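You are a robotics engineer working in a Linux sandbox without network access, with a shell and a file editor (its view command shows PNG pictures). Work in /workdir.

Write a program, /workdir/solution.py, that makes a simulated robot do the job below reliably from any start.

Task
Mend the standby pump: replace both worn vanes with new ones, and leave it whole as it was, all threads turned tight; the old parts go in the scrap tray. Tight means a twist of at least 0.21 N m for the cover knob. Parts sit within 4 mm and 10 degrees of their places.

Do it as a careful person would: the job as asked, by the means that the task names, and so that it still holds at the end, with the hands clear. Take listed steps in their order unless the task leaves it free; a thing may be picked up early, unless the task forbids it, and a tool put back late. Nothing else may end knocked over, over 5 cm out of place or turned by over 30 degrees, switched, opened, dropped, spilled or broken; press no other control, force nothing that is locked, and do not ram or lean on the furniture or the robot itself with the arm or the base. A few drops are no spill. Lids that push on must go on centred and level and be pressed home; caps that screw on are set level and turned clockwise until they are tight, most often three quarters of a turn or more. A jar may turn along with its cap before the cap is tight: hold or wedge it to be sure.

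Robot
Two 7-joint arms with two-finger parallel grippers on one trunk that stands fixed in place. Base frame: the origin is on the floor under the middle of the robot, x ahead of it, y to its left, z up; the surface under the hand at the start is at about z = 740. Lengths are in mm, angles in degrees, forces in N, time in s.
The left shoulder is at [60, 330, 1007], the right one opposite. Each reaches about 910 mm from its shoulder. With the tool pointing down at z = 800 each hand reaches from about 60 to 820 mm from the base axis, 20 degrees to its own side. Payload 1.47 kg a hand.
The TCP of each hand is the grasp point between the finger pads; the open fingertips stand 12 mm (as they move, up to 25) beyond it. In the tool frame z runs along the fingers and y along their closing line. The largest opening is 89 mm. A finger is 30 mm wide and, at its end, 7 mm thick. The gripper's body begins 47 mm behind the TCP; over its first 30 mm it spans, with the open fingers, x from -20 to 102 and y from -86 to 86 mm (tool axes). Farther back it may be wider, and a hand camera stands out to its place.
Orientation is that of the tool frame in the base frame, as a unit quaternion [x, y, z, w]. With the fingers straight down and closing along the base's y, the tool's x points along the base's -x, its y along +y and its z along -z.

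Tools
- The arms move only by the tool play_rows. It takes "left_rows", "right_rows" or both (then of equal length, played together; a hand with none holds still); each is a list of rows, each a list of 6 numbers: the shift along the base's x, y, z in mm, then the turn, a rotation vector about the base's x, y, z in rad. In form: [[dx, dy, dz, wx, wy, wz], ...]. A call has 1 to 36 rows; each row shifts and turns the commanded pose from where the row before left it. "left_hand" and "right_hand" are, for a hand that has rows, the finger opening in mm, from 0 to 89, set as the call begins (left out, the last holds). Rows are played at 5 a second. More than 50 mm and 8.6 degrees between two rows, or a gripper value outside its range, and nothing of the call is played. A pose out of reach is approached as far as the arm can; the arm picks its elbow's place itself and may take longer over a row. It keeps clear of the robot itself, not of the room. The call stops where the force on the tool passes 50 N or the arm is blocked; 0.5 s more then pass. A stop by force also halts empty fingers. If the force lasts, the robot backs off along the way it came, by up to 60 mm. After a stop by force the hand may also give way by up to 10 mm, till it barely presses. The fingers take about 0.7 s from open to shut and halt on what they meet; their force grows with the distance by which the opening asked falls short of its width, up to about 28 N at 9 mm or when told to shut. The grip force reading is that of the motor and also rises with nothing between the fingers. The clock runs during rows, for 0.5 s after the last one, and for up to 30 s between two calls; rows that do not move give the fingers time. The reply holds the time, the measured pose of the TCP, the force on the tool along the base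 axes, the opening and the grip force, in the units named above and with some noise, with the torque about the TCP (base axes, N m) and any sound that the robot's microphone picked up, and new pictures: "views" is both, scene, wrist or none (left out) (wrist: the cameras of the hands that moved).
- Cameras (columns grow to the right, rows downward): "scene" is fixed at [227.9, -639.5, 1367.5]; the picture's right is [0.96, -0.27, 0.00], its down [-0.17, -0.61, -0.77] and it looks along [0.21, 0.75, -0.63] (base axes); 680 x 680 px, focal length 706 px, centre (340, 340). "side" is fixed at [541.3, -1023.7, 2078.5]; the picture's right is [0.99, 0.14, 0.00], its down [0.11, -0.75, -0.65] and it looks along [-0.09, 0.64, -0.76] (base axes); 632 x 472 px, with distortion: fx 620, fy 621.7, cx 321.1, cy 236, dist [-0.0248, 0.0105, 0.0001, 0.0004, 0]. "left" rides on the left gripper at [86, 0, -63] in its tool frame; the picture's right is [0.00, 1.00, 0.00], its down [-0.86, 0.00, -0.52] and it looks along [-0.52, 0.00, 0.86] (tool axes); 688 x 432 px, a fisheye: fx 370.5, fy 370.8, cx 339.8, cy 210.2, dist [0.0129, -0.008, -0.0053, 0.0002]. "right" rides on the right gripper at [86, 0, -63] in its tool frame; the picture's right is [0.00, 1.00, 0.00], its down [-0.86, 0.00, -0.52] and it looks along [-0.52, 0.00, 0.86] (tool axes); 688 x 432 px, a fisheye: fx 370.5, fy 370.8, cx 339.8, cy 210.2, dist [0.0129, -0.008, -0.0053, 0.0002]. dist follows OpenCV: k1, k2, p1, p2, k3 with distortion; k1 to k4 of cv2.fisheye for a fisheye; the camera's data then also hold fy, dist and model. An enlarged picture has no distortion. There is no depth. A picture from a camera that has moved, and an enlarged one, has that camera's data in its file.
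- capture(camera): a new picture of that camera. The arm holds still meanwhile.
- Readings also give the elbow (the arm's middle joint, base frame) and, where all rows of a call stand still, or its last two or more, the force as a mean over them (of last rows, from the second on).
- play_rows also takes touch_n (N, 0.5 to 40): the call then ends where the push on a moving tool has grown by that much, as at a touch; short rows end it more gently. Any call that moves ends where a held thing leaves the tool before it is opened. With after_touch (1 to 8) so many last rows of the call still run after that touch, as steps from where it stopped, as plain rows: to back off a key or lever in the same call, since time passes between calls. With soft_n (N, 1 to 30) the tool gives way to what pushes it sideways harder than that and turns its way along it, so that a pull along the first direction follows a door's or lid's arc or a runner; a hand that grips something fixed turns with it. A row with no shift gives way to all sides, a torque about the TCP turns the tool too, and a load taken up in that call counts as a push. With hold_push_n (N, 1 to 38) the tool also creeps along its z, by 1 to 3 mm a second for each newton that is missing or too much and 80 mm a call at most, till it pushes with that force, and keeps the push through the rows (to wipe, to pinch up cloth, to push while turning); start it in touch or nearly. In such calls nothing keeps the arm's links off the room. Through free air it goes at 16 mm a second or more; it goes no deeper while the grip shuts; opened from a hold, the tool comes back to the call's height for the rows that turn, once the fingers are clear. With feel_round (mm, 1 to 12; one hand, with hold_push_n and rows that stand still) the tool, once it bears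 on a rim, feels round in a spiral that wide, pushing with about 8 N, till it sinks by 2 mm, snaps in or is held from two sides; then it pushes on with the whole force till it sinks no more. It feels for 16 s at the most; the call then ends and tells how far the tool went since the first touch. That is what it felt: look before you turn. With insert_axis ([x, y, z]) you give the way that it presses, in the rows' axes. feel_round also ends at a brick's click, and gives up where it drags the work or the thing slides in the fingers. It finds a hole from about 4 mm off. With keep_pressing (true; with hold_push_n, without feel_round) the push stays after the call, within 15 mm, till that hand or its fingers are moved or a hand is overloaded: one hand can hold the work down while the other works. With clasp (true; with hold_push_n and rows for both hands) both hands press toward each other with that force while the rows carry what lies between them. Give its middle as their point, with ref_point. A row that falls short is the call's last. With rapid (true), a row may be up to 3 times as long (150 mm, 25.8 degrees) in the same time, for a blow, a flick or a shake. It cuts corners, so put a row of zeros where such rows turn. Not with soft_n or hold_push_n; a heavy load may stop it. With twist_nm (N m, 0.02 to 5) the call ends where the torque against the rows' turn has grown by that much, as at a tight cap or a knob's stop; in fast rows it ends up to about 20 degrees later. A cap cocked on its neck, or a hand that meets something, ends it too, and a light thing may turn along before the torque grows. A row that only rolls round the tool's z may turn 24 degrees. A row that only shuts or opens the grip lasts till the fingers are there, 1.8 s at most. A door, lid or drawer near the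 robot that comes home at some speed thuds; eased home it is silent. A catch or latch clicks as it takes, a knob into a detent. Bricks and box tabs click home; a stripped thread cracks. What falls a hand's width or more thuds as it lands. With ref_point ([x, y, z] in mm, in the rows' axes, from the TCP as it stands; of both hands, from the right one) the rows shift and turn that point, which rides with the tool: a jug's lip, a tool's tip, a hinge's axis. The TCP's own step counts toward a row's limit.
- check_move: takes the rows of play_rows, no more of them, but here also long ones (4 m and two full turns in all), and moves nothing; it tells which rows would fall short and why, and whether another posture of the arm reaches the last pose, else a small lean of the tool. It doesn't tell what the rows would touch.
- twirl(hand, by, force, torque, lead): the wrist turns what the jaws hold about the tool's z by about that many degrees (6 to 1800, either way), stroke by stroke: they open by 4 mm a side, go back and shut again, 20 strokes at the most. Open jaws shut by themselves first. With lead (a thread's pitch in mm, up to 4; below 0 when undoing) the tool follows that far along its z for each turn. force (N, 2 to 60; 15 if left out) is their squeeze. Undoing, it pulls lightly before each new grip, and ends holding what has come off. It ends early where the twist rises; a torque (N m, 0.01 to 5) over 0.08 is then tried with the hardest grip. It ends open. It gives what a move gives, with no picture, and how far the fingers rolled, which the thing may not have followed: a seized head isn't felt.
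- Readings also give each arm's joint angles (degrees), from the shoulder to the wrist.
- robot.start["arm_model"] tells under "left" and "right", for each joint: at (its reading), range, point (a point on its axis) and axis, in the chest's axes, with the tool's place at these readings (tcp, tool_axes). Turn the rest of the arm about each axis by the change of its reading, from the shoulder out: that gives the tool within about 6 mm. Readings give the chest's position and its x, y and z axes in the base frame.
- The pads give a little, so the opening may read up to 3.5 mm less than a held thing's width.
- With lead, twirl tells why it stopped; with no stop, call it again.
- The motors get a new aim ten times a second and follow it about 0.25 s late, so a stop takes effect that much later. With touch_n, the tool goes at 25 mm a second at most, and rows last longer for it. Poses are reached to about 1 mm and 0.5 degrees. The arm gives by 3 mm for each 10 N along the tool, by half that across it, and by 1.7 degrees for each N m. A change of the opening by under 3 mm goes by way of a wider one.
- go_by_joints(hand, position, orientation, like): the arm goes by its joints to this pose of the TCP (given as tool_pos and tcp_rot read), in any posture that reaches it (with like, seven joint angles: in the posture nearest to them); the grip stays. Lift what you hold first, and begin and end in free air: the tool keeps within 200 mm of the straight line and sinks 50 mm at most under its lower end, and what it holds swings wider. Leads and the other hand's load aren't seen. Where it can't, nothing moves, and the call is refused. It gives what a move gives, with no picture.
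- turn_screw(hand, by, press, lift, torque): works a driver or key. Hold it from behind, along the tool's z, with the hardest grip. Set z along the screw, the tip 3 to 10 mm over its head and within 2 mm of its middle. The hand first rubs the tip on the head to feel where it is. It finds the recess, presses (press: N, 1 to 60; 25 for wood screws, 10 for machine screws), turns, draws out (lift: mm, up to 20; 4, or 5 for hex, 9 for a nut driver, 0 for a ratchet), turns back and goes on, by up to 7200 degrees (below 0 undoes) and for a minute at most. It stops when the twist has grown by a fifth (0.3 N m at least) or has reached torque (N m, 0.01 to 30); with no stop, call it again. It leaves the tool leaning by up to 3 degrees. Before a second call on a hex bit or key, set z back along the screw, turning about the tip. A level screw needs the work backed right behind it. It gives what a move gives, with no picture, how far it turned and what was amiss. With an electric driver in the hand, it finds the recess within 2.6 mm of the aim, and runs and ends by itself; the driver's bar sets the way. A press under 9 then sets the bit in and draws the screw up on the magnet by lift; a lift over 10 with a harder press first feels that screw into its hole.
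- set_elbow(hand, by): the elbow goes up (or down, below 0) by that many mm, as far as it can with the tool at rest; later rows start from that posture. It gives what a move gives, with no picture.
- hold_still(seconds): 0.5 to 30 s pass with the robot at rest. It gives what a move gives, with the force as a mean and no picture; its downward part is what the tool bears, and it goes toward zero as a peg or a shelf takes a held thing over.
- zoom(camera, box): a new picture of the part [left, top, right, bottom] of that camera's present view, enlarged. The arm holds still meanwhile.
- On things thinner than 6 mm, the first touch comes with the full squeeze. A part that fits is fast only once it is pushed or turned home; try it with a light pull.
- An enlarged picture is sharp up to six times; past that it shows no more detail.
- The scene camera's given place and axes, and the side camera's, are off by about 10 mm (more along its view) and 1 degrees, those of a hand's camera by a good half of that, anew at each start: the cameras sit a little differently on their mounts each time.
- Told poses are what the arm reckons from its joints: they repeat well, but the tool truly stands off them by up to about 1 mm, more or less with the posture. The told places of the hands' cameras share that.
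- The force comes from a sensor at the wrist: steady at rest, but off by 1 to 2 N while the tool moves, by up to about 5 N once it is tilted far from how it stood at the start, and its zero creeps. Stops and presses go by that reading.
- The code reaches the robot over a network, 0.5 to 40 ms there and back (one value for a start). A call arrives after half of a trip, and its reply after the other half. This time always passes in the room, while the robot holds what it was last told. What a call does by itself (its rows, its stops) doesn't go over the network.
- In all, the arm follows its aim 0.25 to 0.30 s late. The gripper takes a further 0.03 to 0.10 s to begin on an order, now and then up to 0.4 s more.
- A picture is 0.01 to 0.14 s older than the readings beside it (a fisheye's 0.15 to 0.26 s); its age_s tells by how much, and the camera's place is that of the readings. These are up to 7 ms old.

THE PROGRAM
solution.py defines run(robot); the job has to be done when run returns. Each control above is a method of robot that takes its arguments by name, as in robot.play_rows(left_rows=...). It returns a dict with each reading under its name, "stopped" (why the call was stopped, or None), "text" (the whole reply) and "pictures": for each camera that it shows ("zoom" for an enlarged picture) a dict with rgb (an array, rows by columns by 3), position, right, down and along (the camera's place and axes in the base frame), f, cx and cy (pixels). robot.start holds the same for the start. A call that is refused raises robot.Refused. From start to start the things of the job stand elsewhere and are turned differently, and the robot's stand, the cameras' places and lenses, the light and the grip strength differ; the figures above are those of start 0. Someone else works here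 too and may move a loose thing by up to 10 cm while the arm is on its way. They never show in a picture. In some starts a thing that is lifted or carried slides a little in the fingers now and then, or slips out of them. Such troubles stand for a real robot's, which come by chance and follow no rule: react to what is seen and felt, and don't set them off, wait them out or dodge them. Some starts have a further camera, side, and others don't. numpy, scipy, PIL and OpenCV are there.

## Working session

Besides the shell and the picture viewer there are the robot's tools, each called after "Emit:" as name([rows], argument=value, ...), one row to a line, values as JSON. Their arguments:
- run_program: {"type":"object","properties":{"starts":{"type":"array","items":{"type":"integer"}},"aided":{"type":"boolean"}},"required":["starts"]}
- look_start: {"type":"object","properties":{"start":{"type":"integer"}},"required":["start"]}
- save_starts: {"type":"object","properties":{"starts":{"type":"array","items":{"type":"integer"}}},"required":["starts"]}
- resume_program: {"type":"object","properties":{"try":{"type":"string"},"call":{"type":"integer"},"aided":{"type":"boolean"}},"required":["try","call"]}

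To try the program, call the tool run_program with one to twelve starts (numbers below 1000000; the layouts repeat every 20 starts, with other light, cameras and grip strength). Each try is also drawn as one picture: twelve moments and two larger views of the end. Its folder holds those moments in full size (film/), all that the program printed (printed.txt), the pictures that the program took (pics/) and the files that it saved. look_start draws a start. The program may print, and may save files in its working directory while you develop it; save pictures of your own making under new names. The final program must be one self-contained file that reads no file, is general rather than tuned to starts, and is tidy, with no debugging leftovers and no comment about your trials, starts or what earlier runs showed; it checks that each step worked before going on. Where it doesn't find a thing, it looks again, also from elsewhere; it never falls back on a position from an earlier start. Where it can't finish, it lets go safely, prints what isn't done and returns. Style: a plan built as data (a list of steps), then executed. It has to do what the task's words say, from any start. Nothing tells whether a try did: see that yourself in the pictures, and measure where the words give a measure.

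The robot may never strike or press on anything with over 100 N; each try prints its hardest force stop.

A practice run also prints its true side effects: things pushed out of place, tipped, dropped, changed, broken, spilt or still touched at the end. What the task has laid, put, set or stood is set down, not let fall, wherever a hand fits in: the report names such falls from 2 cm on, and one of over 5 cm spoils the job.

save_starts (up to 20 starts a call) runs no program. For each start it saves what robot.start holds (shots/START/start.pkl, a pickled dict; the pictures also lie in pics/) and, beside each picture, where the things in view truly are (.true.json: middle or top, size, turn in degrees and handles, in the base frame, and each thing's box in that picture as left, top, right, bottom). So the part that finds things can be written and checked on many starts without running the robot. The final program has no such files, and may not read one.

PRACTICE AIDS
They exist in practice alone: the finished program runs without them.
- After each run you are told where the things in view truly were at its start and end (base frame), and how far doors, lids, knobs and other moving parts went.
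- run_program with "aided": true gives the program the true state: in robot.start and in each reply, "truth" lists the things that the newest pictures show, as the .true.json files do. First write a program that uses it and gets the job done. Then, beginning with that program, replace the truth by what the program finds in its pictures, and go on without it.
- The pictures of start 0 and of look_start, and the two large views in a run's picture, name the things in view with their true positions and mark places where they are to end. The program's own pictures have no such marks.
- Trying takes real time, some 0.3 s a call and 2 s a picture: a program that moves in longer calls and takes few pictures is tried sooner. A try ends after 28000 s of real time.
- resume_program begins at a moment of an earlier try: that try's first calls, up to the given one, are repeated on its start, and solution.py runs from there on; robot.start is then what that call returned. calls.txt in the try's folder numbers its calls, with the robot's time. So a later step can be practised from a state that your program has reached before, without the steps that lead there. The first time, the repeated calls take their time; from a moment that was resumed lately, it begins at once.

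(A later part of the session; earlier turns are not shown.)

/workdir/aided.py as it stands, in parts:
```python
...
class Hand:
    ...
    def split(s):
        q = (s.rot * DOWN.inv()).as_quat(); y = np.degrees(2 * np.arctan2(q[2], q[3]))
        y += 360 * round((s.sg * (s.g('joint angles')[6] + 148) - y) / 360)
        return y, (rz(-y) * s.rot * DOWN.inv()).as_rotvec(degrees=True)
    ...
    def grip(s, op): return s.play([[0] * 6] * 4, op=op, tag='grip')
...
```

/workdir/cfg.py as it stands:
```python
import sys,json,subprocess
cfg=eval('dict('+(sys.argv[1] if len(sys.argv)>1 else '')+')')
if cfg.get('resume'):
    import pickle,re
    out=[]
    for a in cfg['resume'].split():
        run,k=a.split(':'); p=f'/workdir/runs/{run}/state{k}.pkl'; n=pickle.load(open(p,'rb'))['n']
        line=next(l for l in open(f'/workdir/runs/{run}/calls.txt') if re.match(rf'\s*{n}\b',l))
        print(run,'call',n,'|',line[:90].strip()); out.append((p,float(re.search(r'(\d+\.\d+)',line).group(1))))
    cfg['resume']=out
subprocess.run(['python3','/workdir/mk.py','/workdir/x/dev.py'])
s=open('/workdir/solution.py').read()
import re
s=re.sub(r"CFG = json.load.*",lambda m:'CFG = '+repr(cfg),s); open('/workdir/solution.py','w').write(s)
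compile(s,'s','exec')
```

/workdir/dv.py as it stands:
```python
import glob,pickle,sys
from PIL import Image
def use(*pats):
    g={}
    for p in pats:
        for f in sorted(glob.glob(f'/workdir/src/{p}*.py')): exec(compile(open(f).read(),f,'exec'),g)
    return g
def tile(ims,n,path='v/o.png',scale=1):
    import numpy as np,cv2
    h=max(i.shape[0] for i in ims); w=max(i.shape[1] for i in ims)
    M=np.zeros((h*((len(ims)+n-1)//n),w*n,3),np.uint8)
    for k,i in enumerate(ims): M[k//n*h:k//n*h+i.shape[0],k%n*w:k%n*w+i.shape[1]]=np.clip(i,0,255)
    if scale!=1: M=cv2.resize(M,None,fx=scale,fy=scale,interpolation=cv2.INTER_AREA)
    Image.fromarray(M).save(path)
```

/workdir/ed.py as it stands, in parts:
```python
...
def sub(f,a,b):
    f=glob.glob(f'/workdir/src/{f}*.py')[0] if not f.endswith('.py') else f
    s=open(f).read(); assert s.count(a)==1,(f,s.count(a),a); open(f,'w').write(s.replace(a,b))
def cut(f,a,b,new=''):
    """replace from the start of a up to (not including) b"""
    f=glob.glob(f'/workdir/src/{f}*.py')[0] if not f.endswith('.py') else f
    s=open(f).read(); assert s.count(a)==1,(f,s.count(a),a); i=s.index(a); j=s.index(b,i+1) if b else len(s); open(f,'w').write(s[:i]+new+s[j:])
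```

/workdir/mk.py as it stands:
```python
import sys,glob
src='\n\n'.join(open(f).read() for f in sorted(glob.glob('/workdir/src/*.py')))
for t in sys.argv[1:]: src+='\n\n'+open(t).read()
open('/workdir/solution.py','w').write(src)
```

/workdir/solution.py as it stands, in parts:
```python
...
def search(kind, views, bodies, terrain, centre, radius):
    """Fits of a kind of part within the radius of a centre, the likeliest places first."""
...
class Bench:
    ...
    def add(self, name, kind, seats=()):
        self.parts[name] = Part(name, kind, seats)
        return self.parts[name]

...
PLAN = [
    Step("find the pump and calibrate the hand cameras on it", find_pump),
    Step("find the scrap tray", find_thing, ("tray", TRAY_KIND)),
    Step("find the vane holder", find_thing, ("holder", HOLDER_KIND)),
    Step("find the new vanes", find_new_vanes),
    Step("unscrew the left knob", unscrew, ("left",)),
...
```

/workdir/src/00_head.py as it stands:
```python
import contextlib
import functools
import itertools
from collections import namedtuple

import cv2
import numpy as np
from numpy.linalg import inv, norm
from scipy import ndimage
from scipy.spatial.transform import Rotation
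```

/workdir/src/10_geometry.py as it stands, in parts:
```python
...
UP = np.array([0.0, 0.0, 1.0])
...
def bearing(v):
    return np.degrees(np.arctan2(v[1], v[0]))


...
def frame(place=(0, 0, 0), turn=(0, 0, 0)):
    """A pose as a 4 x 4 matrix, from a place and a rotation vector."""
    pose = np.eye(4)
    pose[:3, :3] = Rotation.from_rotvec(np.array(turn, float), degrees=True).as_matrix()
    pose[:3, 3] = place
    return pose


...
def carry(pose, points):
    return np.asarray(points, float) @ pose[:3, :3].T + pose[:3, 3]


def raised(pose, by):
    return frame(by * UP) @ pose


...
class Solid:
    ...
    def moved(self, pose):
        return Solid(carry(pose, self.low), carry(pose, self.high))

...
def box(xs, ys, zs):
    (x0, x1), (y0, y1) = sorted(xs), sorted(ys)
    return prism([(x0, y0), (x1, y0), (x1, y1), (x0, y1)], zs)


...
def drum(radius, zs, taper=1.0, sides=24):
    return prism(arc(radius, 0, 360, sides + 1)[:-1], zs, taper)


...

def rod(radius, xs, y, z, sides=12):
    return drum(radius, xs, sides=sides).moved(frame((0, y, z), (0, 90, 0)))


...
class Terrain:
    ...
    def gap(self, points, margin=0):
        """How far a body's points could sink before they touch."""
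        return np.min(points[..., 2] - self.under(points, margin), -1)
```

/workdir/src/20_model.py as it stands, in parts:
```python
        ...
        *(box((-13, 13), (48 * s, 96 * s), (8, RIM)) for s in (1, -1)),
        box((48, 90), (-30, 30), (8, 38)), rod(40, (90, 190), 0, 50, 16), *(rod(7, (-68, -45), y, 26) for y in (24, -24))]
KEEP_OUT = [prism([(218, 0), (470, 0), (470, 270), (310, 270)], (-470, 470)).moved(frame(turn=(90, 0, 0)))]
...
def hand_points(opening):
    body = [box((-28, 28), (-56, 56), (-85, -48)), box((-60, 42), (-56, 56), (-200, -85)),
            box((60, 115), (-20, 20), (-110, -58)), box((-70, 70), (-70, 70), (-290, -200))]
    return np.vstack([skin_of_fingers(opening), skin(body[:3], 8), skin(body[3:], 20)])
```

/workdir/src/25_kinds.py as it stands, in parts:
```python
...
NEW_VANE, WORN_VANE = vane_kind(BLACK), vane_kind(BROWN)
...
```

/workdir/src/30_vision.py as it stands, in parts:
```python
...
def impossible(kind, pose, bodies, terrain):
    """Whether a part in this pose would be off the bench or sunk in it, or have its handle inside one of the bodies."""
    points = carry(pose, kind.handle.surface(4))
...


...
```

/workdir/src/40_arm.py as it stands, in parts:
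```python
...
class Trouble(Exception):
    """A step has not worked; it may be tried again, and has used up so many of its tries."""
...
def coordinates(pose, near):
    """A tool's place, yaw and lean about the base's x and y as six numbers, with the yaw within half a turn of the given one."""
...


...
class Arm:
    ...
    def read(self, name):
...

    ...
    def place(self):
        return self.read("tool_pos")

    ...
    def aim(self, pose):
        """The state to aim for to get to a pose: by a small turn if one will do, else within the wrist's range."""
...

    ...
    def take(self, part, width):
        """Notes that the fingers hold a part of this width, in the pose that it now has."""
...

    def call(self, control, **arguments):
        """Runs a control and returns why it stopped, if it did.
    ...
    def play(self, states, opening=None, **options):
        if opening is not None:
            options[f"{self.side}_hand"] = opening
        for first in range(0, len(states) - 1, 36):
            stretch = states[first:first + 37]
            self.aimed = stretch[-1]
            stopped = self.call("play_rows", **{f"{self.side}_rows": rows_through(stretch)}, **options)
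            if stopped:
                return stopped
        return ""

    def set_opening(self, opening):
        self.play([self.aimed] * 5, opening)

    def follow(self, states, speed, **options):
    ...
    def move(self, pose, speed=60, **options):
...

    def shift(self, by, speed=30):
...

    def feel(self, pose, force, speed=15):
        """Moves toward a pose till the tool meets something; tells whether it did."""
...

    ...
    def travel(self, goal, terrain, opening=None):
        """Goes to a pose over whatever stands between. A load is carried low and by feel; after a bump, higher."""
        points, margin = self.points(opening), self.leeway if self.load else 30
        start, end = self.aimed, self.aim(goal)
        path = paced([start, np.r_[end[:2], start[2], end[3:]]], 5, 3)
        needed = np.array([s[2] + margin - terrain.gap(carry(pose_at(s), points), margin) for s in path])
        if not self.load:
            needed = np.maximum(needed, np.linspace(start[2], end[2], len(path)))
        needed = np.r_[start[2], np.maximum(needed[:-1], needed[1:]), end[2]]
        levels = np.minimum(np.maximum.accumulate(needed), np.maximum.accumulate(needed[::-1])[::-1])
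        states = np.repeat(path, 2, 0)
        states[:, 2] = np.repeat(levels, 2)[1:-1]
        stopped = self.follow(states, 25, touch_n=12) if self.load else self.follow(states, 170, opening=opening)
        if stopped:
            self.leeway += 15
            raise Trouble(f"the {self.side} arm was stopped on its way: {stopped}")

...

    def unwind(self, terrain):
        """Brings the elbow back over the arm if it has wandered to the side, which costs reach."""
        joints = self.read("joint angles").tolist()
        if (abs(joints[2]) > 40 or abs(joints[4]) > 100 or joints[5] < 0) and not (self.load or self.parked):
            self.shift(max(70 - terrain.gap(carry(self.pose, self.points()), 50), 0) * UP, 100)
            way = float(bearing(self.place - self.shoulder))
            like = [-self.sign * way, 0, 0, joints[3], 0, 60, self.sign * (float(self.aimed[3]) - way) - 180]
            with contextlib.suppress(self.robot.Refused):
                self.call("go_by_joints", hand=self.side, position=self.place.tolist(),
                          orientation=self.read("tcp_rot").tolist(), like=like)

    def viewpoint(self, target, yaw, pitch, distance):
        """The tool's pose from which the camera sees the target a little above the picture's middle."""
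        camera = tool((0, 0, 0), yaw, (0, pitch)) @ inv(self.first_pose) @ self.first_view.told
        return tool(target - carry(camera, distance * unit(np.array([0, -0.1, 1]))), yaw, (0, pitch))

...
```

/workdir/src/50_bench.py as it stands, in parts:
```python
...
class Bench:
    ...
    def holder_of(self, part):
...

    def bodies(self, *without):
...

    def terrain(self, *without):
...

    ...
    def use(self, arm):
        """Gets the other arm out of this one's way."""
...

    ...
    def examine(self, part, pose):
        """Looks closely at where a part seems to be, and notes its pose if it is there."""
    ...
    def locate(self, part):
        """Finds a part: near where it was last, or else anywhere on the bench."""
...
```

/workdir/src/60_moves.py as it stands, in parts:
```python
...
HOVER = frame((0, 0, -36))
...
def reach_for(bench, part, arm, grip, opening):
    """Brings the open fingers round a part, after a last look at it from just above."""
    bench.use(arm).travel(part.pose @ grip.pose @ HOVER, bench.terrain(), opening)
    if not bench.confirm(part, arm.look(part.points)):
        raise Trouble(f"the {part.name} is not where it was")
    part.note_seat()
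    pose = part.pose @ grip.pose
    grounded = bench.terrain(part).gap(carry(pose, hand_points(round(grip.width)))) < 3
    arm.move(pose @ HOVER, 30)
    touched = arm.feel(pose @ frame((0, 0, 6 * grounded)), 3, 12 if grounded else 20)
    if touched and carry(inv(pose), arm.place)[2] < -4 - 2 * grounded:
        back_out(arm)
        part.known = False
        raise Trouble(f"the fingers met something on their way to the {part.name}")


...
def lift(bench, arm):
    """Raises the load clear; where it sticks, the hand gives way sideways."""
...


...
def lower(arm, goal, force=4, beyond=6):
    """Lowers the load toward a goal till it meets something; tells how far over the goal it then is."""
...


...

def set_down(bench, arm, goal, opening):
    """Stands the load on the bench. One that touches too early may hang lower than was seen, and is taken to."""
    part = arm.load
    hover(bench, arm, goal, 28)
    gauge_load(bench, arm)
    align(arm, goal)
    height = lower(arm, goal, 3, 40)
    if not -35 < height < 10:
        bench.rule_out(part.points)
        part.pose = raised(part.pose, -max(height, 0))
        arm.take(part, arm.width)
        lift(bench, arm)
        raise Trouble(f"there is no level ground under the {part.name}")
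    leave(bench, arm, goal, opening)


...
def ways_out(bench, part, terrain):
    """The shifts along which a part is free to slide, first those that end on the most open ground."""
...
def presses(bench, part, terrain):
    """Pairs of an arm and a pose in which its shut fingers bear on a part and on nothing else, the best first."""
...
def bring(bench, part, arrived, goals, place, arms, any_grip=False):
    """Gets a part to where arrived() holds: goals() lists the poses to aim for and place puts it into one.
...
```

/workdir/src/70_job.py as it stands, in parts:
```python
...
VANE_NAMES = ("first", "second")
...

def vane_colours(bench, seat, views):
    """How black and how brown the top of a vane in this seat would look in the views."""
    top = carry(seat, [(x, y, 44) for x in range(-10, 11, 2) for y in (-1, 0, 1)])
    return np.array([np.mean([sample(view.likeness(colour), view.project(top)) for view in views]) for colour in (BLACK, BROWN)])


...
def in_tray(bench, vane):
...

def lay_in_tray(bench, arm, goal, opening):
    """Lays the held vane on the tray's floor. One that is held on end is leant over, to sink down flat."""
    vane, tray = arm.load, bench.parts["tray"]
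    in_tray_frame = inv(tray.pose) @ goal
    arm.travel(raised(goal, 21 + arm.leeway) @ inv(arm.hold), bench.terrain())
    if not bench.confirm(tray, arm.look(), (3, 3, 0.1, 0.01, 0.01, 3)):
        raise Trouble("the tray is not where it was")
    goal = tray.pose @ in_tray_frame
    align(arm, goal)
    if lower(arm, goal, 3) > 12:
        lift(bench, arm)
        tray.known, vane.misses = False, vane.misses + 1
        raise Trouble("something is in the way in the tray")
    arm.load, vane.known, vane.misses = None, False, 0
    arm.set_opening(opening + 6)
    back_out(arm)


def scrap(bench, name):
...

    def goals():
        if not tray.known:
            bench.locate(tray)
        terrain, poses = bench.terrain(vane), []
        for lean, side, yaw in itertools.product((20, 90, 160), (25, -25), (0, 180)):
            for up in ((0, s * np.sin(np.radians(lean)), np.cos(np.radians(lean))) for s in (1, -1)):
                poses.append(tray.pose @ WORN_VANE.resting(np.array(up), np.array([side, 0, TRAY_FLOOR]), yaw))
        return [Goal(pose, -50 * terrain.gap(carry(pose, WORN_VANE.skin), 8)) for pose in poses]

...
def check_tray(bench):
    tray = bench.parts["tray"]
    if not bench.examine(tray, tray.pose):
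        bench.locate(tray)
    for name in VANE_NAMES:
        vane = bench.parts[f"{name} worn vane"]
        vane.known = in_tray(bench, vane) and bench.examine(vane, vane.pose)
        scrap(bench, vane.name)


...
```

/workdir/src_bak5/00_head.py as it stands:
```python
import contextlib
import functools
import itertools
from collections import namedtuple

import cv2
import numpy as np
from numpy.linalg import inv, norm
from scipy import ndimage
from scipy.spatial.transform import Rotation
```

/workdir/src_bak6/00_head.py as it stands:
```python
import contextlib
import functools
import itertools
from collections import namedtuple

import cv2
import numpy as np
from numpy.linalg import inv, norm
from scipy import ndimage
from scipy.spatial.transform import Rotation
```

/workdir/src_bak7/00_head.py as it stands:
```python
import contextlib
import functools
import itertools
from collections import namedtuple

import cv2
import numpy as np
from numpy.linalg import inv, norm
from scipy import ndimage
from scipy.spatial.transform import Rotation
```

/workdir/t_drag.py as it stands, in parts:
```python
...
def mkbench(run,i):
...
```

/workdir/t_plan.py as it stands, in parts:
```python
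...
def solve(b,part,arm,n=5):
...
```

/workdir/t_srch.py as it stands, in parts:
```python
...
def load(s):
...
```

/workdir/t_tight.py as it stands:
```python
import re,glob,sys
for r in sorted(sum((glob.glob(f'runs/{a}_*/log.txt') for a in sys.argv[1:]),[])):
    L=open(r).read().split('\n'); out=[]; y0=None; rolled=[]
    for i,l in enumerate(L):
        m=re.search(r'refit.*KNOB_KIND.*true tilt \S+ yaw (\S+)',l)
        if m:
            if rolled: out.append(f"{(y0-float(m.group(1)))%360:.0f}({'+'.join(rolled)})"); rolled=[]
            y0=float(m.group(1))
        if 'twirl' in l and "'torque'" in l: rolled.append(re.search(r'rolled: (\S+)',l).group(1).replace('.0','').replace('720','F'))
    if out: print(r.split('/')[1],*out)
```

```bash
cd /workdir; cat t_gauge.py | head -30; python3 t_gauge.py 'runs/031*' 2>&1 | cut -c1-200 | head -30; python3 t_tight.py 031; grep -A12 "cover 2x1 -> left w28 o43 c0 pick \[525.9" runs/031_start519/log.txt | grep refit | cut -c1-200
```

```text
from show import *
import re
W={'KNOB_KIND':31.6,'COVER_KIND':28}
for L in sorted(glob.glob(sys.argv[1]+'/log.txt')):
    run=L.split('/')[1]; lines=[l for l in open(L)]; out=[]
    for i in range(len(lines)-2):
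        if all(l.startswith('   refit') for l in lines[i:i+3]) and not lines[i-1].startswith('   refit') and not (i+3<len(lines) and lines[i+3].startswith('   refit')):
            n=int(re.search(r'\[(\d+)\]',lines[i])[1]); f=getfit(run,n); k=f['kind']; v=f['views'][0]
            op=pickle.load(open(f"runs/{run}/view{pickle.load(open(f'runs/{run}/fit{n}.pkl','rb'))['views'][0]}.pkl",'rb'))[4]
            pinch=v.tool@frame((0,0,fingertip(op)-8)); sp=(1.5, 0.5, 2, 0.6, 3, 1.5) if len(f['views'])==1 else (3, 1, 3, 0.6, 6, 0.4)
            for w in f['views'][1:]: w.own.append((fingers(op),v.tool))
            down=unit(pinch[:3,1]*pinch[2,1]-UP); t=time.time()
            fits=[refit(k,frame(s*down)@f['first'],f['views'],f['bodies'],sp,axes=pinch) for s in range(0,30,4)]
            j=int(np.argmax([x.support-.03*q for q,x in enumerate(fits)])); c=carry(fits[j].pose,k.middle)
            tr=min((x for x in f['truth'] if 'centre' in x),key=lambda x:norm(c-x['centre']))
            margin=fits[j].support-.03*j-max(x.support-.03*q for q,x in enumerate(fits) if q>2)
            out.append(f"{f['kname'][0]}{len(f['views'])}:{j}/{fits[j].support:.2f}/m{margin:.2f}/e{norm(c-tr['centre']):.1f}")
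    print(run[-3:],*out,'%.1fs'%(time.time()-t),flush=True)
500 K1:0/0.66/m0.57/e1.0 K1:0/0.66/m0.52/e2.0 C1:0/0.69/m0.66/e1.3 N1:0/0.49/m0.58/e2.0 N1:0/0.78/m0.84/e3.2 N1:0/0.86/m0.37/e2.2 N2:0/0.77/m0.28/e2.3 N2:2/0.44/m0.12/e5.4 N1:1/0.56/m0.21/e6.0 N2:0/0.
501 K1:0/0.78/m0.52/e0.9 K1:0/0.65/m0.52/e1.1 C1:0/0.71/m0.60/e0.9 N2:0/0.72/m0.32/e2.1 N2:1/0.75/m0.29/e0.6 C1:0/0.62/m0.50/e0.7 K1:0/0.73/m0.60/e1.8 K1:1/0.69/m0.52/e0.7 0.3s
504 K1:0/0.70/m0.60/e1.7 K1:0/0.64/m0.54/e1.5 C1:0/0.69/m0.09/e0.5 N2:0/0.74/m0.30/e2.4 N2:0/0.74/m0.37/e1.2 C1:0/0.72/m0.10/e0.3 K1:0/0.69/m0.58/e0.9 K1:0/0.66/m0.42/e0.4 K1:0/0.65/m0.52/e1.1 0.3s
506 K1:0/0.68/m0.53/e0.9 K1:0/0.71/m0.56/e1.3 C1:0/0.69/m0.53/e1.1 N2:0/0.74/m0.27/e1.7 N2:0/0.74/m0.31/e1.0 C1:0/0.70/m0.54/e0.7 K1:0/0.71/m0.55/e1.7 K1:0/0.71/m0.55/e1.2 0.3s
507 K1:0/0.68/m0.56/e1.0 K1:0/0.65/m0.57/e0.6 C1:0/0.74/m0.08/e0.9 0.3s
511 K1:0/0.70/m0.60/e1.5 K1:0/0.81/m0.68/e1.0 C1:0/0.76/m0.27/e1.5 N2:0/0.73/m0.23/e2.3 N2:2/0.60/m0.35/e0.9 N1:0/0.77/m0.29/e1.3 N1:0/0.91/m0.17/e2.1 N2:0/0.79/m0.27/e1.3 C1:0/0.69/m0.18/e1.7 K1:0/0.
512 K1:0/0.69/m0.58/e1.1 K1:0/0.67/m0.43/e1.8 C1:0/0.67/m0.18/e0.8 N2:0/0.76/m0.25/e1.9 N1:1/0.89/m0.36/e5.0 N2:0/0.74/m0.22/e1.4 C1:0/0.72/m0.63/e1.0 K1:0/0.73/m0.59/e1.3 K1:0/0.72/m0.55/e1.7 0.5s
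513 K1:0/0.65/m0.52/e1.0 K1:0/0.71/m0.56/e1.0 C1:0/0.66/m0.17/e1.0 N2:0/0.79/m0.40/e1.4 N2:0/0.75/m0.35/e1.7 C1:0/0.63/m0.53/e1.4 K1:0/0.73/m0.55/e1.6 K1:0/0.67/m0.51/e1.6 0.3s
514 K1:0/0.71/m0.61/e0.6 K1:0/0.69/m0.56/e1.0 C1:0/0.63/m0.51/e0.3 N2:0/0.71/m0.25/e1.6 N2:0/0.72/m0.26/e1.3 C1:0/0.70/m0.60/e0.7 K1:0/0.71/m0.58/e1.4 K1:1/0.68/m0.46/e1.2 0.3s
516 K1:0/0.65/m0.50/e1.2 K1:0/0.66/m0.52/e0.7 C1:0/0.63/m0.07/e0.7 W1:0/0.50/m0.12/e18.7 W1:0/0.44/m0.02/e11.8 N2:0/0.77/m0.38/e1.8 N2:1/0.81/m0.39/e1.2 C1:0/0.67/m0.60/e0.7 K1:0/0.71/m0.64/e1.3 K1:0/
517 K1:0/0.74/m0.57/e1.2 K1:0/0.69/m0.57/e1.0 C1:0/0.72/m0.62/e1.3 W1:1/0.72/m0.14/e9.0 N2:0/0.75/m0.30/e2.1 N2:0/0.80/m0.32/e1.0 N2:0/0.67/m0.20/e1.5 C1:0/0.65/m0.52/e0.6 K1:0/0.72/m0.59/e1.3 K1:0/0.
519 K1:0/0.67/m0.54/e2.0 K1:0/0.72/m0.63/e0.6 C1:0/0.74/m0.08/e1.8 N2:0/0.73/m0.25/e1.9 N2:0/0.67/m0.25/e1.3 N2:0/0.67/m0.27/e1.6 C1:1/0.54/m0.03/e1.5 K1:0/0.67/m0.55/e2.0 K1:0/0.71/m0.55/e1.4 0.3s
031_start500 21(F+F+F+10+0) 26(F+F+F+10+0)
031_start501 28(F+F+F+10+1) 14(F+F+F+10+0)
031_start504 14(F+F+F+10+0) 20(F+F+F+9+0)
031_start506 23(F+F+F+10+1) 18(F+F+F+10+1)
031_start511 16(F+F+F+10+1) 15(F+F+F+9+1)
031_start512 22(F+F+F+11+1) 22(F+F+F+10+1)
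031_start513 16(F+F+F+10+0) 25(F+F+F+10+1)
031_start514 24(F+F+F+10+0) 15(F+F+F+10+1)
031_start516 15(F+F+F+10+0) 23(F+F+F+10+0)
031_start517 18(F+F+F+11+1) 17(F+F+F+10+1)
031_start519 21(F+F+F+10+1) 22(F+F+F+10+7)
   refit [71] COVER_KIND sup 0.28 at [421.7 -92.6 883.3] tilt 2.6 yaw 0.8 | err [ 1.7 -1.6  8.3] true tilt 3 yaw -89.0 (0.1s)
   refit [72] COVER_KIND sup 0.54 at [420.7 -91.6 876.2] tilt 0.7 yaw 1.5 | err [ 0.7 -0.6  1.2] true tilt 3 yaw -89.0 (0.1s)
   refit [73] COVER_KIND sup 0.56 at [420.6 -91.6 875.9] tilt 0.7 yaw 1.5 | err [ 0.6 -0.6  0.9] true tilt 3 yaw -89.0 (0.1s)
```

```bash
cd /workdir; cat > /tmp/e.py <<'E'
import sys; sys.path.insert(0,'/workdir')
from ed import *
sub('10','''def rod(radius, xs, y, z, sides=12):
    return drum(radius, xs, sides=sides).moved(frame((0, y, z), (0, 90, 0)))''','''def rod(radius, xs, y, z, taper=1.0):
    return drum(radius, xs, taper, 16).moved(frame((0, y, z), (0, 90, 0)))''')
sub('20','''        box((48, 90), (-30, 30), (8, 38)), rod(40, (90, 190), 0, 50, 16), *(rod(7, (-68, -45), y, 26) for y in (24, -24))]''',
'''        box((48, 82), (-30, 30), (8, 40)), rod(34, (82, 88), 0, 50, 1.2), rod(42, (88, 190), 0, 50),
        *(rod(7, (-68, -45), y, 26) for y in (24, -24))]''')
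sub('40','''            if stopped:
                return stopped
        return ""
''','''            if stopped:
                return stopped
            if self.load and "soft_n" not in options and norm(self.place - stretch[-1][:3]) > 10:
                self.load.misses += 1
                raise Trouble(f"the {self.side} arm falls short of its aim")
        return ""
''')
sub('40','''        """Goes to a pose over whatever stands between. A load is carried low and by feel; after a bump, higher."""
        points, margin = self.points(opening), self.leeway if self.load else 30
        start, end = self.aimed, self.aim(goal)
''','''        """Goes to a pose over whatever stands between, and into a narrow place by feel.

        A load is carried low and by feel; after a bump, higher."""
        points, margin = self.points(opening), self.leeway if self.load else 30
        sunk = 0 if self.load else max(3 - terrain.gap(carry(goal, points), 6), 0)
        start, end = self.aimed, self.aim(raised(goal, sunk))
''')
sub('40','''        if stopped:
            self.leeway += 15
''','''        if sunk and not stopped:
            stopped = self.move(goal, 25, touch_n=6)
        if stopped:
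            self.leeway += 15
''')
cut('40','    def unwind(self, terrain):','    def viewpoint(','''    def unwind(self, terrain, limit=40):
        """Brings the elbow back over the arm if it has wandered to the side, which costs reach; tells whether it had.

        A load is lifted for this only if it has failed to get to its goal."""
        joints = self.read("joint angles").tolist()
        wandered = abs(joints[2]) > limit or abs(joints[4]) > 100 or joints[5] < 0
        if not wandered or self.parked or (self.load and not self.load.misses):
            return False
        self.shift(max(70 - terrain.gap(carry(self.pose, self.points()), 50), 0) * UP, 25 if self.load else 100)
        way = float(bearing(self.place - self.shoulder))
        like = [-self.sign * way, 0, 0, joints[3], 0, 60, self.sign * (float(self.aimed[3]) - way) - 180]
        with contextlib.suppress(self.robot.Refused):
            self.call("go_by_joints", hand=self.side, position=self.place.tolist(),
                      orientation=self.read("tcp_rot").tolist(), like=like)
        return True

''')
sub('60','''    bench.use(arm).travel(part.pose @ grip.pose @ HOVER, bench.terrain(), opening)
''','''    terrain, above = bench.terrain(), part.pose @ grip.pose @ HOVER
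    bench.use(arm).travel(above, terrain, opening)
    if arm.unwind(terrain, 70):
        arm.travel(above, terrain)
''')
sub('60','''def set_down(bench, arm, goal, opening):
    """Stands the load on the bench. One that touches too early may hang lower than was seen, and is taken to."""
''','''def take_back(bench, arm, height):
    """Lifts a load that has touched at a height over its goal. It may hang that much lower than was seen, and is taken to."""
    arm.load.pose = raised(arm.load.pose, -max(height, 0))
    arm.take(arm.load, arm.width)
    lift(bench, arm)


def set_down(bench, arm, goal, opening):
    """Stands the load on the bench."""
''')
sub('60','''        part.pose = raised(part.pose, -max(height, 0))
        arm.take(part, arm.width)
        lift(bench, arm)
''','''        take_back(bench, arm, height)
''')
sub('70','''def lay_in_tray(bench''','''def find_tray(bench):
    """Sees where the tray now is; what lies in it has moved with it."""
    tray = bench.parts["tray"]
    before = tray.pose
    vanes = [part for part in bench.parts.values()
             if part.kind is WORN_VANE and in_tray(bench, part) and not bench.holder_of(part)]
    if not (tray.known and bench.examine(tray, tray.pose)):
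        bench.locate(tray)
    for vane in vanes:
        vane.pose = tray.pose @ inv(before) @ vane.pose


def lay_in_tray(bench''')
sub('70','raised(goal, 21 + arm.leeway)','raised(goal, 28 + arm.leeway)')
sub('70','''    if lower(arm, goal, 3) > 12:
        lift(bench, arm)
''','''    height = lower(arm, goal, 3)
    if height > 12:
        take_back(bench, arm, height)
''')
sub('70','''    def goals():
        if not tray.known:
            bench.locate(tray)
        terrain, poses''','''    def goals():
        terrain, poses''')
sub('70','''    if not tray.known:
        bench.locate(tray)
    bring(bench, vane''','''    if not tray.known:
        find_tray(bench)
    bring(bench, vane''')
sub('70','''    tray = bench.parts["tray"]
    if not bench.examine(tray, tray.pose):
        bench.locate(tray)
    for name in VANE_NAMES:''','''    find_tray(bench)
    for name in VANE_NAMES:''')
E
python3 /tmp/e.py; cat ed.py; cat t_drag.py; cat t_plan.py | head -40
```

```text
import glob
def sub(f,a,b):
    f=glob.glob(f'/workdir/src/{f}*.py')[0] if not f.endswith('.py') else f
    s=open(f).read(); assert s.count(a)==1,(f,s.count(a),a); open(f,'w').write(s.replace(a,b))
def cut(f,a,b,new=''):
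    """replace from the start of a up to (not including) b"""
    f=glob.glob(f'/workdir/src/{f}*.py')[0] if not f.endswith('.py') else f
    s=open(f).read(); assert s.count(a)==1,(f,s.count(a),a); i=s.index(a); j=s.index(b,i+1) if b else len(s); open(f,'w').write(s[:i]+new+s[j:])
from dv import *
import sys,time
G=use('00','10','2','30','40','50','60','70'); globals().update(G)
np.set_printoptions(precision=1,suppress=True,linewidth=200)
class Rob:
    class Refused(Exception): pass
    def __init__(s): s.start=pickle.load(open('shots/0/start.pkl','rb'))
    def check_move(s,**k): return dict(text='every row is in reach')
def mkbench(run,i):
    f=pickle.load(open(f'runs/{run}/fit{i}.pkl','rb'))
    b=Bench(Rob()); S=pickle.load(open(sorted(glob.glob(f'runs/{run}/state*.pkl'))[-1],'rb')); b.pump=S['pump']; b.bare=S['bare']; b.extent=hull(b.bare)
    for k,(n,p) in enumerate(f['bodies']):
        if n!='PUMP': q=b.add(f'b{k}',G[n],[p])
    part=b.add('it',G[f['kind']],[f['pose']])
    for a in b.arms: a.home=a.place
    return b,part
if __name__=='__main__':
  ims=[]
  for a in sys.argv[1:]:
    run,i=a.split(':'); b,part=mkbench(run,int(i)); T=b.terrain(part)
    t=time.time(); ws=ways_out(b,part,T); t1=time.time(); ps=presses(b,part,T); t2=time.time()
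    print(a,part.middle,len(ws),len(ps),'%.1f %.1f'%(t1-t,t2-t1),ws[:3])
    ways = ((shift, arm, pose) for shift, (arm, pose) in itertools.product(ws, ps[:300])
            if all(T.gap(carry(frame(share * shift) @ pose, hand_points(0)), 2) > 1 for share in np.linspace(1, 0.1, 8)))
    w=next(ways,None); print(time.time()-t2, w and (w[0],w[1].side,coordinates(w[2],0)))
    t=time.time(); gs=all_grips(b,part); print(len(gs),'grips',time.time()-t)
    here=np.array([*part.middle[:2], b.pump[2, 3]])
    m=plan_move(b,part,gs,spare_goals(b,part,here,part.kind.stances,b.left),b.arms); print('regrasp',m and (m.arm.side,m.grip.width,m.grip.cost,m.arm.aim(part.pose@m.grip.pose)),time.time()-t)
    H=np.clip((b.terrain().heights-740)*3+40,0,255).astype(np.uint8); im=cv2.cvtColor(H,cv2.COLOR_GRAY2RGB)
    r,c=T.cells(part.points); im[r,c]=(255,0,0)
    if w:
        r,c=T.cells(part.points+w[0]); im[r,c]=(0,255,0)
        tp=carry(w[2],skin_of_fingers(0)); r,c=T.cells(tp[tp[:,2]<tp[:,2].min()+6]); im[r,c]=(0,120,255)
    r,c=T.cells(part.middle); ims.append(cv2.resize(im[r-110:r+110,c-110:c+110][::-1,::-1],None,fx=2,fy=2,interpolation=cv2.INTER_NEAREST))
  tile(ims,3)
from t_drag import *
import resource
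def fake(bench,part,grips,goals,arms,place):
    t=time.time(); m=plan_move(bench,part,grips,goals,arms)
    if m:
        a,b=part.pose@m.grip.pose,m.goal@m.grip.pose
        print('   ',len(grips),'x',len(goals),m.arm.side,'w',round(m.grip.width),'c',round(m.grip.cost),'pick',m.arm.aim(a),'place',m.arm.aim(b),'tilt %.0f'%angle_between(m.goal[:3,2],UP),'%.1fs'%(time.time()-t))
        part.pose=m.goal
    else: print('    none',len(grips),'x',len(goals),'%.1fs'%(time.time()-t))
    return bool(m)
G['carry_over']=fake
def solve(b,part,arm,n=5):
    for k in range(n):
        if not regrasp(b,part,arm): print('  STUCK'); return -1
        if abs(part.pose[2,2])>.8 and (part.pose[2,2]>0 or part.kind.size<60 and part.kind is not KNOB_KIND): return k+1
    return -2
if __name__=='__main__':
  for a in sys.argv[1:]:
    run,i=a.split(':'); b,part=mkbench(run,int(i))
    if glob.glob(f'v/pose_{run}_{i}.pkl'): part.pose=pickle.load(open(f'v/pose_{run}_{i}.pkl','rb'))
    print(a,part.middle,'z axis',part.pose[:3,2]*10); t=time.time(); print(solve(b,part,b.left),'%.0fs'%(time.time()-t),'peak MB',resource.getrusage(0).ru_maxrss//1024)
```

```bash
cd /workdir; cat > t_d2.py <<'E'
from t_plan import *
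for a in sys.argv[1:]:
    run,i=a.split(':'); b,part=mkbench(run,int(i)); T=b.terrain(part)
    print(a,part.middle,'impossible',impossible(part.kind,part.pose,b.bodies(part),T))
    solve(b,part,b.left,1)
    b,part=mkbench(run,int(i))
    for k in range(3):
        t=time.time(); ws=ways_out(b,part,T); ps=presses(b,part,T)
        ways = ((shift, arm, pose) for shift, (arm, pose) in itertools.product(ws, ps[:300])
            if all(T.gap(carry(frame(share * shift) @ pose, hand_points(0)), 2) > 1 for share in np.linspace(1, 0.1, 8)))
        w=next(ways,None); print(len(ws),len(ps),'%.1fs'%(time.time()-t), w and (w[0],w[1].side,coordinates(w[2],0)))
E
python3 t_d2.py 031_start507:46 031_start507:51
```

```text
031_start507:46 [484.9 -49.3 787.5] impossible False
    none 32 x 144 0.3s
    none 32 x 432 0.4s
  STUCK
19 939 1.1s (array([ -0., -80.,   0.]), 'right', array([ 483.3,  -49.2,  820.1, -150. ,   -0. ,    0. ]))
19 877 1.2s (array([ 0., 80.,  0.]), 'right', array([ 484.9,  -49.3,  819.8, -180. ,    0. ,    0. ]))
19 1118 1.3s (array([ -0., -80.,   0.]), 'right', array([ 484.9,  -49.3,  819.8, -180. ,    0. ,    0. ]))
031_start507:51 [487.6 -50.8 781.8] impossible False
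    none 16 x 144 0.2s
    none 16 x 432 0.3s
  STUCK
12 4 0.7s (array([ -0., -80.,   0.]), 'right', array([ 480.1,  -63.7,  809.1, -120. ,   -0. ,    0. ]))
12 22 0.7s (array([ -0., -80.,   0.]), 'right', array([ 482.4,  -66.2,  809.3, -120. ,   -0. ,    0. ]))
12 4 0.6s (array([ -0., -65.,   0.]), 'right', array([485.2, -61.5, 813. , -90. ,  22. ,   0. ]))
```

```bash
cd /workdir; python3 cfg.py "resume='031_start507:10 031_start517:11', until=12, cap=900"; sed -n 239,242p runs/031_start507/calls.txt
```

```text
031_start507 call 182 | 182 682.2 s zoom
031_start517 call 186 | 186 699.5 s zoom
239 786.7 s go_by_joints
240 792.1 s play_rows
241 794.3 s check_move
242 799.7 s play_rows
```

Emit:
resume_program(try="031_start507", call=240, aided=true)

```text
start 507: the program ran to its end; ended at 1415 s after 305 calls; force stops 0; side effects: worn vane was let fall 5 cm into its place; picture: runs/034_start507/film.png
truly, at the start (base frame, mm): pump cover middle [420.0, -40.0, 821.0], turned -90.0 degrees; carbon vane middle [410.0, 210.0, 762.0], turned 0.0 degrees; carbon vane middle [410.0, 150.0, 762.0], turned 0.0 degrees; cover knob middle [420.0, 42.0, 824.0], turned -90.0 degrees; cover knob middle [420.0, -122.0, 824.0], turned -90.0 degrees; scrap tray top [527.0, -305.0, 744.0], turned -118.0 degrees; scrap tray middle [527.0, -305.0, 752.0], turned -118.0 degrees
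truly, at the end (base frame, mm): pump cover middle [543.0, 197.0, 771.0], turned -90.0 degrees; carbon vane middle [437.0, -62.0, 795.0], turned -46.0 degrees; carbon vane middle [410.0, 210.0, 762.0], turned 0.0 degrees; carbon vane middle [403.0, -62.0, 795.0], turned -135.0 degrees; carbon vane middle [410.0, 150.0, 762.0], turned 0.0 degrees; cover knob middle [343.0, 106.0, 762.0], turned 150.0 degrees; cover knob middle [428.0, -204.0, 762.0], turned 150.0 degrees; worn vane middle [488.0, -51.0, 782.0], turned 0.0 degrees; worn vane middle [398.0, -23.0, 795.0], turned 135.0 degrees; scrap tray top [527.0, -305.0, 744.0], turned -118.0 degrees; scrap tray middle [527.0, -305.0, 752.0], turned -118.0 degrees; leaflet middle [760.0, -28.0, 873.0], turned -88.0 degrees; tin middle [300.0, -470.0, 749.0], turned -115.0 degrees; loupe middle [390.0, -475.0, 749.0], turned -90.0 degrees; tin middle [480.0, -465.0, 749.0], turned -81.0 degrees
FAILED lay the second worn vane in the scrap tray
```

Emit:
resume_program(try="031_start517", call=186, aided=true)

```text
start 517: the program ran to its end; ended at 786 s after 42 calls; force stops 0; side effects: none; picture: runs/035_start517/film.png
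truly, at the start (base frame, mm): pump cover middle [420.0, 10.0, 821.0], turned -90.0 degrees; carbon vane middle [410.0, 260.0, 762.0], turned 0.0 degrees; carbon vane middle [410.0, 200.0, 762.0], turned 0.0 degrees; cover knob middle [420.0, 92.0, 824.0], turned -90.0 degrees; cover knob middle [420.0, -72.0, 824.0], turned -90.0 degrees; scrap tray top [441.0, -212.0, 744.0], turned -48.0 degrees; scrap tray middle [441.0, -212.0, 752.0], turned -48.0 degrees; tin middle [480.0, -415.0, 749.0], turned -81.0 degrees; loupe middle [390.0, -425.0, 749.0], turned -90.0 degrees; tin middle [300.0, -420.0, 749.0], turned -115.0 degrees
truly, at the end (base frame, mm): pump cover middle [544.0, 245.0, 771.0], turned -90.0 degrees; carbon vane middle [437.0, -12.0, 795.0], turned -45.0 degrees; carbon vane middle [410.0, 260.0, 762.0], turned 0.0 degrees; carbon vane middle [403.0, -12.0, 795.0], turned -135.0 degrees; carbon vane middle [410.0, 200.0, 762.0], turned 0.0 degrees; cover knob middle [341.0, 157.0, 762.0], turned 179.0 degrees; cover knob middle [349.0, -138.0, 762.0], turned 176.0 degrees; worn vane middle [422.0, -197.0, 746.0], turned 131.0 degrees; worn vane middle [454.0, -225.0, 746.0], turned 132.0 degrees; scrap tray top [442.0, -213.0, 744.0], turned -48.0 degrees; scrap tray middle [442.0, -213.0, 752.0], turned -48.0 degrees; tin middle [480.0, -415.0, 749.0], turned -81.0 degrees; loupe middle [390.0, -425.0, 749.0], turned -90.0 degrees; tin middle [300.0, -420.0, 749.0], turned -115.0 degrees; purple ink can middle [800.0, -360.0, 786.0], turned -80.0 degrees; leaflet middle [762.0, 57.0, 873.0], turned -90.0 degrees
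done
```

```bash
cd /workdir; grep -E "STEP|TROUBLE|DRAG|plan_move|TOUCH|hold_push" runs/034_start507/log.txt | sed -E 's/ +/ /g' | cut -c1-170 | head -50; echo; grep -v check_move runs/035_start517/log.txt | sed -E 's/ +/ /g' | cut -c1-150 | head -22
```

```text
STEP 11 lay the second worn vane in the scrap tray call 187 real 0s
 plan_move second worn vane 16x24 -> left w5 o20 c0 pick [389.4 35.6 821.9 135.6 0. 0. ] place [ 443.3 -228.1 791.1 131.9 13.3 -14.9] (1.5s)
TROUBLE the second worn vane is not where it was (real 12s)
TROUBLE the second worn vane was not found (real 430s)
TROUBLE the second worn vane was not found (real 883s)
 plan_move second worn vane 16x24 -> NONE (0.1s)
 plan_move second worn vane 106x24 -> left w5 o20 c56 pick [479.9 -67.5 782.7 47.6 10.7 -4.6] place [ 456.2 -237.4 781.7 126.1 -12.3 -35. ] (1.1s)
TROUBLE the second worn vane is not where it was (real 1004s)

STEP 11 lay the second worn vane in the scrap tray call 187 real 0s
 plan_move second worn vane 16x24 -> left w5 o20 c0 pick [389.4 35.6 821.9 135.6 0. 0. ] place [ 457. -215.8 791.1 131.9 -13.3 14.9] (3.7s)
 #191 t706.0 18 r [ 280.9 -469.6 1059.9 -264.9 0.4 -0.1] F[-0.6 0. 0. ] op47.1 J[ 23 -56 -33 136 -26 95 86] 
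 #192 t711.6 25 l [388.6 35.3 857.5 135.4 -0.1 0.3] F[ 0.2 -0.2 0.4] op20.1 J[141 -39 -93 129 -47 60 31] {'left_hand': 20} 
 #193 t713.4 6 l [388.8 35.5 924.8 135.4 -0.3 0.2] F[ 0.2 -0.4 0.5] op20.1 
 #194 t716.0 go_by_joints l [388.8 35.6 924.4 135.7 -0.1 0.3] F[ 0.2 -0.2 0.5] op20.1 J[ 42 -2 0 127 0 56 -3] {'position': [388.8, 35.5, 924.8], 'orie
 #195 t717.4 4 l [389. 35.8 858.4 135.6 -0.2 0.2] F[ 0.3 -0.4 0.3] op20.1 
 refit [1] WORN_VANE sup 0.95 at [398.7 27.2 794.9] tilt 0.0 yaw 135.3 | err [ 0.7 0.2 -0.1] true tilt 0 yaw 135.0 (0.1s)
 #197 t718.9 3 l [390.4 35.8 857.7 135.1 -0.2 0.2] F[ 0.2 -0.3 0.5] op20.1 
 #198 t721.6 11 l [390.4 35.8 821.6 135.1 -0.2 0.2] F[ 0.3 -0.2 0.6] op20.1 J[ 41 8 1 134 0 38 -4] {'touch_n': 3} 
 #199 t723.4 4 l [390.4 35.8 821.6 135.1 -0.2 0.2] F[-0.1 -0.4 0.5] op4.7 {'left_hand': 0} 
 #200 t726.6 13 l [390.1 35.3 876.8 135.2 -0.2 0.2] F[ 0.1 -0.3 0.1] op4.7 J[ 41 2 1 131 0 48 -4] {'touch_n': 12} 
 #201 t734.6 36 l [ 427.7 -102.5 865.6 133.1 -7.6 8.4] F[ 0.2 -0.4 0.5] op4.7 J[ 41 25 6 102 11 54 -7] {'touch_n': 12} 
 #202 t741.8 33 l [ 458.7 -216.5 830.4 131.7 -13.7 14.7] F[ 0.2 -0.5 0.2] op4.7 J[41 50 10 68 14 62 -7] {'touch_n': 12} 
 refit [2] TRAY_KIND sup 0.94 at [ 442.3 -210.3 752.6] tilt 0.0 yaw 132.0 | err [0.3 1.7 0.6] true tilt 0 yaw -48.0 (0.1s)
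 #204 t743.0 3 l [ 457.5 -214.8 830.3 131.7 -13.7 14.7] F[ 0.4 -0.6 0.1] op4.7 {'touch_n': 12} 
 #205 t746.1 18 l [ 457.9 -213.7 799.1 131.8 -13.4 14.9] F[ 0.6 -0.6 0.9] op4.7 J[41 52 10 70 14 59 -8] {'touch_n': 3} stopped in row 13 (left hand): 
 #206 t747.7 4 l [ 458.1 -212.9 799. 131.8 -13.6 15.2] F[ 0.5 -0.6 0.2] op26.0 {'left_hand': 26} 
 #207 t749.4 6 l [ 466.9 -204.4 833. 131.8 -13.6 15.2] F[ 0.4 -0.6 0.2] op26.0 
 #208 t756.8 31 l [ 279.6 469.7 1086.4 131.8 -0.2 0.3] F[ 0. -0.2 0.2] op26.0 J[ 7 -48 -24 132 -17 94 -59] 
 #210 t760.7 16 r [ 460.6 -250. 884.1 -265.1 8.2 0.6] F[-0.7 0.1 0.2] op47.1 J[ 50 -7 -42 138 4 47 90] 
 #212 t762.0 3 r [ 460.5 -250.1 884.2 -265.1 8.2 0.6] F[-0.5 0. 0. ] op47.1 
```

```bash
cd /workdir; python3 - <<'E'
s=open('src/00_head.py').read()
if not s.startswith('"""'):
    open('src/00_head.py','w').write('''"""Mends the standby pump: takes off its knobs and cover, scraps the worn vanes, fits the new ones and closes it tight.

Things are found by fitting their shapes to the hand cameras' pictures. The steps of the job are listed in PLAN, at the end.
"""

'''+s)
E
python3 mk.py; python3 - <<'E'
import ast,re,collections
s=open('/workdir/solution.py').read(); t=ast.parse(s); compile(s,'s','exec')
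words=collections.Counter(re.findall(r'[A-Za-z_]\w*',s))
names=set()
for n in ast.walk(t):
    if isinstance(n,(ast.FunctionDef,ast.ClassDef)): names.add(n.name)
    if isinstance(n,ast.Name) and isinstance(n.ctx,ast.Store): names.add(n.id)
    if isinstance(n,ast.Attribute) and isinstance(n.ctx,ast.Store): names.add(n.attr)
    if isinstance(n,ast.alias): names.add(n.asname or n.name)
print('used once:',[n for n in names if words[n]==1])
for f in ast.walk(t):
    if isinstance(f,ast.FunctionDef):
        loads={n.id for n in ast.walk(f) if isinstance(n,ast.Name) and isinstance(n.ctx,ast.Load)}
        st={n.id for n in ast.walk(f) if isinstance(n,ast.Name) and isinstance(n.ctx,ast.Store)}|{a.arg for a in f.args.args}
        u=st-loads-{'_','self'}
        if u: print(f.name,u)
print(len(s.split('\n')),'lines; longest',max(map(len,s.split('\n'))), [w for w in ('open(','truth','pickle','TODO','debug') if re.search(r'(?<![_\w])'+re.escape(w),s)])
E
python3 -c "
import solution; print(len(solution.PLAN))"; rm -rf src_bak8; cp -r src src_bak8; cp solution.py final_036.py
```

```text
used once: ['run']
vane_colours {'bench'}
1856 lines; longest 143 []
20
```

```bash
cd /workdir; sed -i 's/vane_colours(bench, /vane_colours(/g' src/70_job.py; grep -n "vane_colours" src/70_job.py | cut -c1-160; python3 mk.py; python3 -c "import solution"; rm -rf __pycache__ src_bak8; cp -r src src_bak8; cp solution.py final_036.py
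```

```text
139:def vane_colours(seat, views):
157:                key=lambda pose: sum(vane_colours(slot_seat(bench, pose, a), views).max() for a in quarters))
162:    colours = [vane_colours(seat, views) for seat in seats]
```

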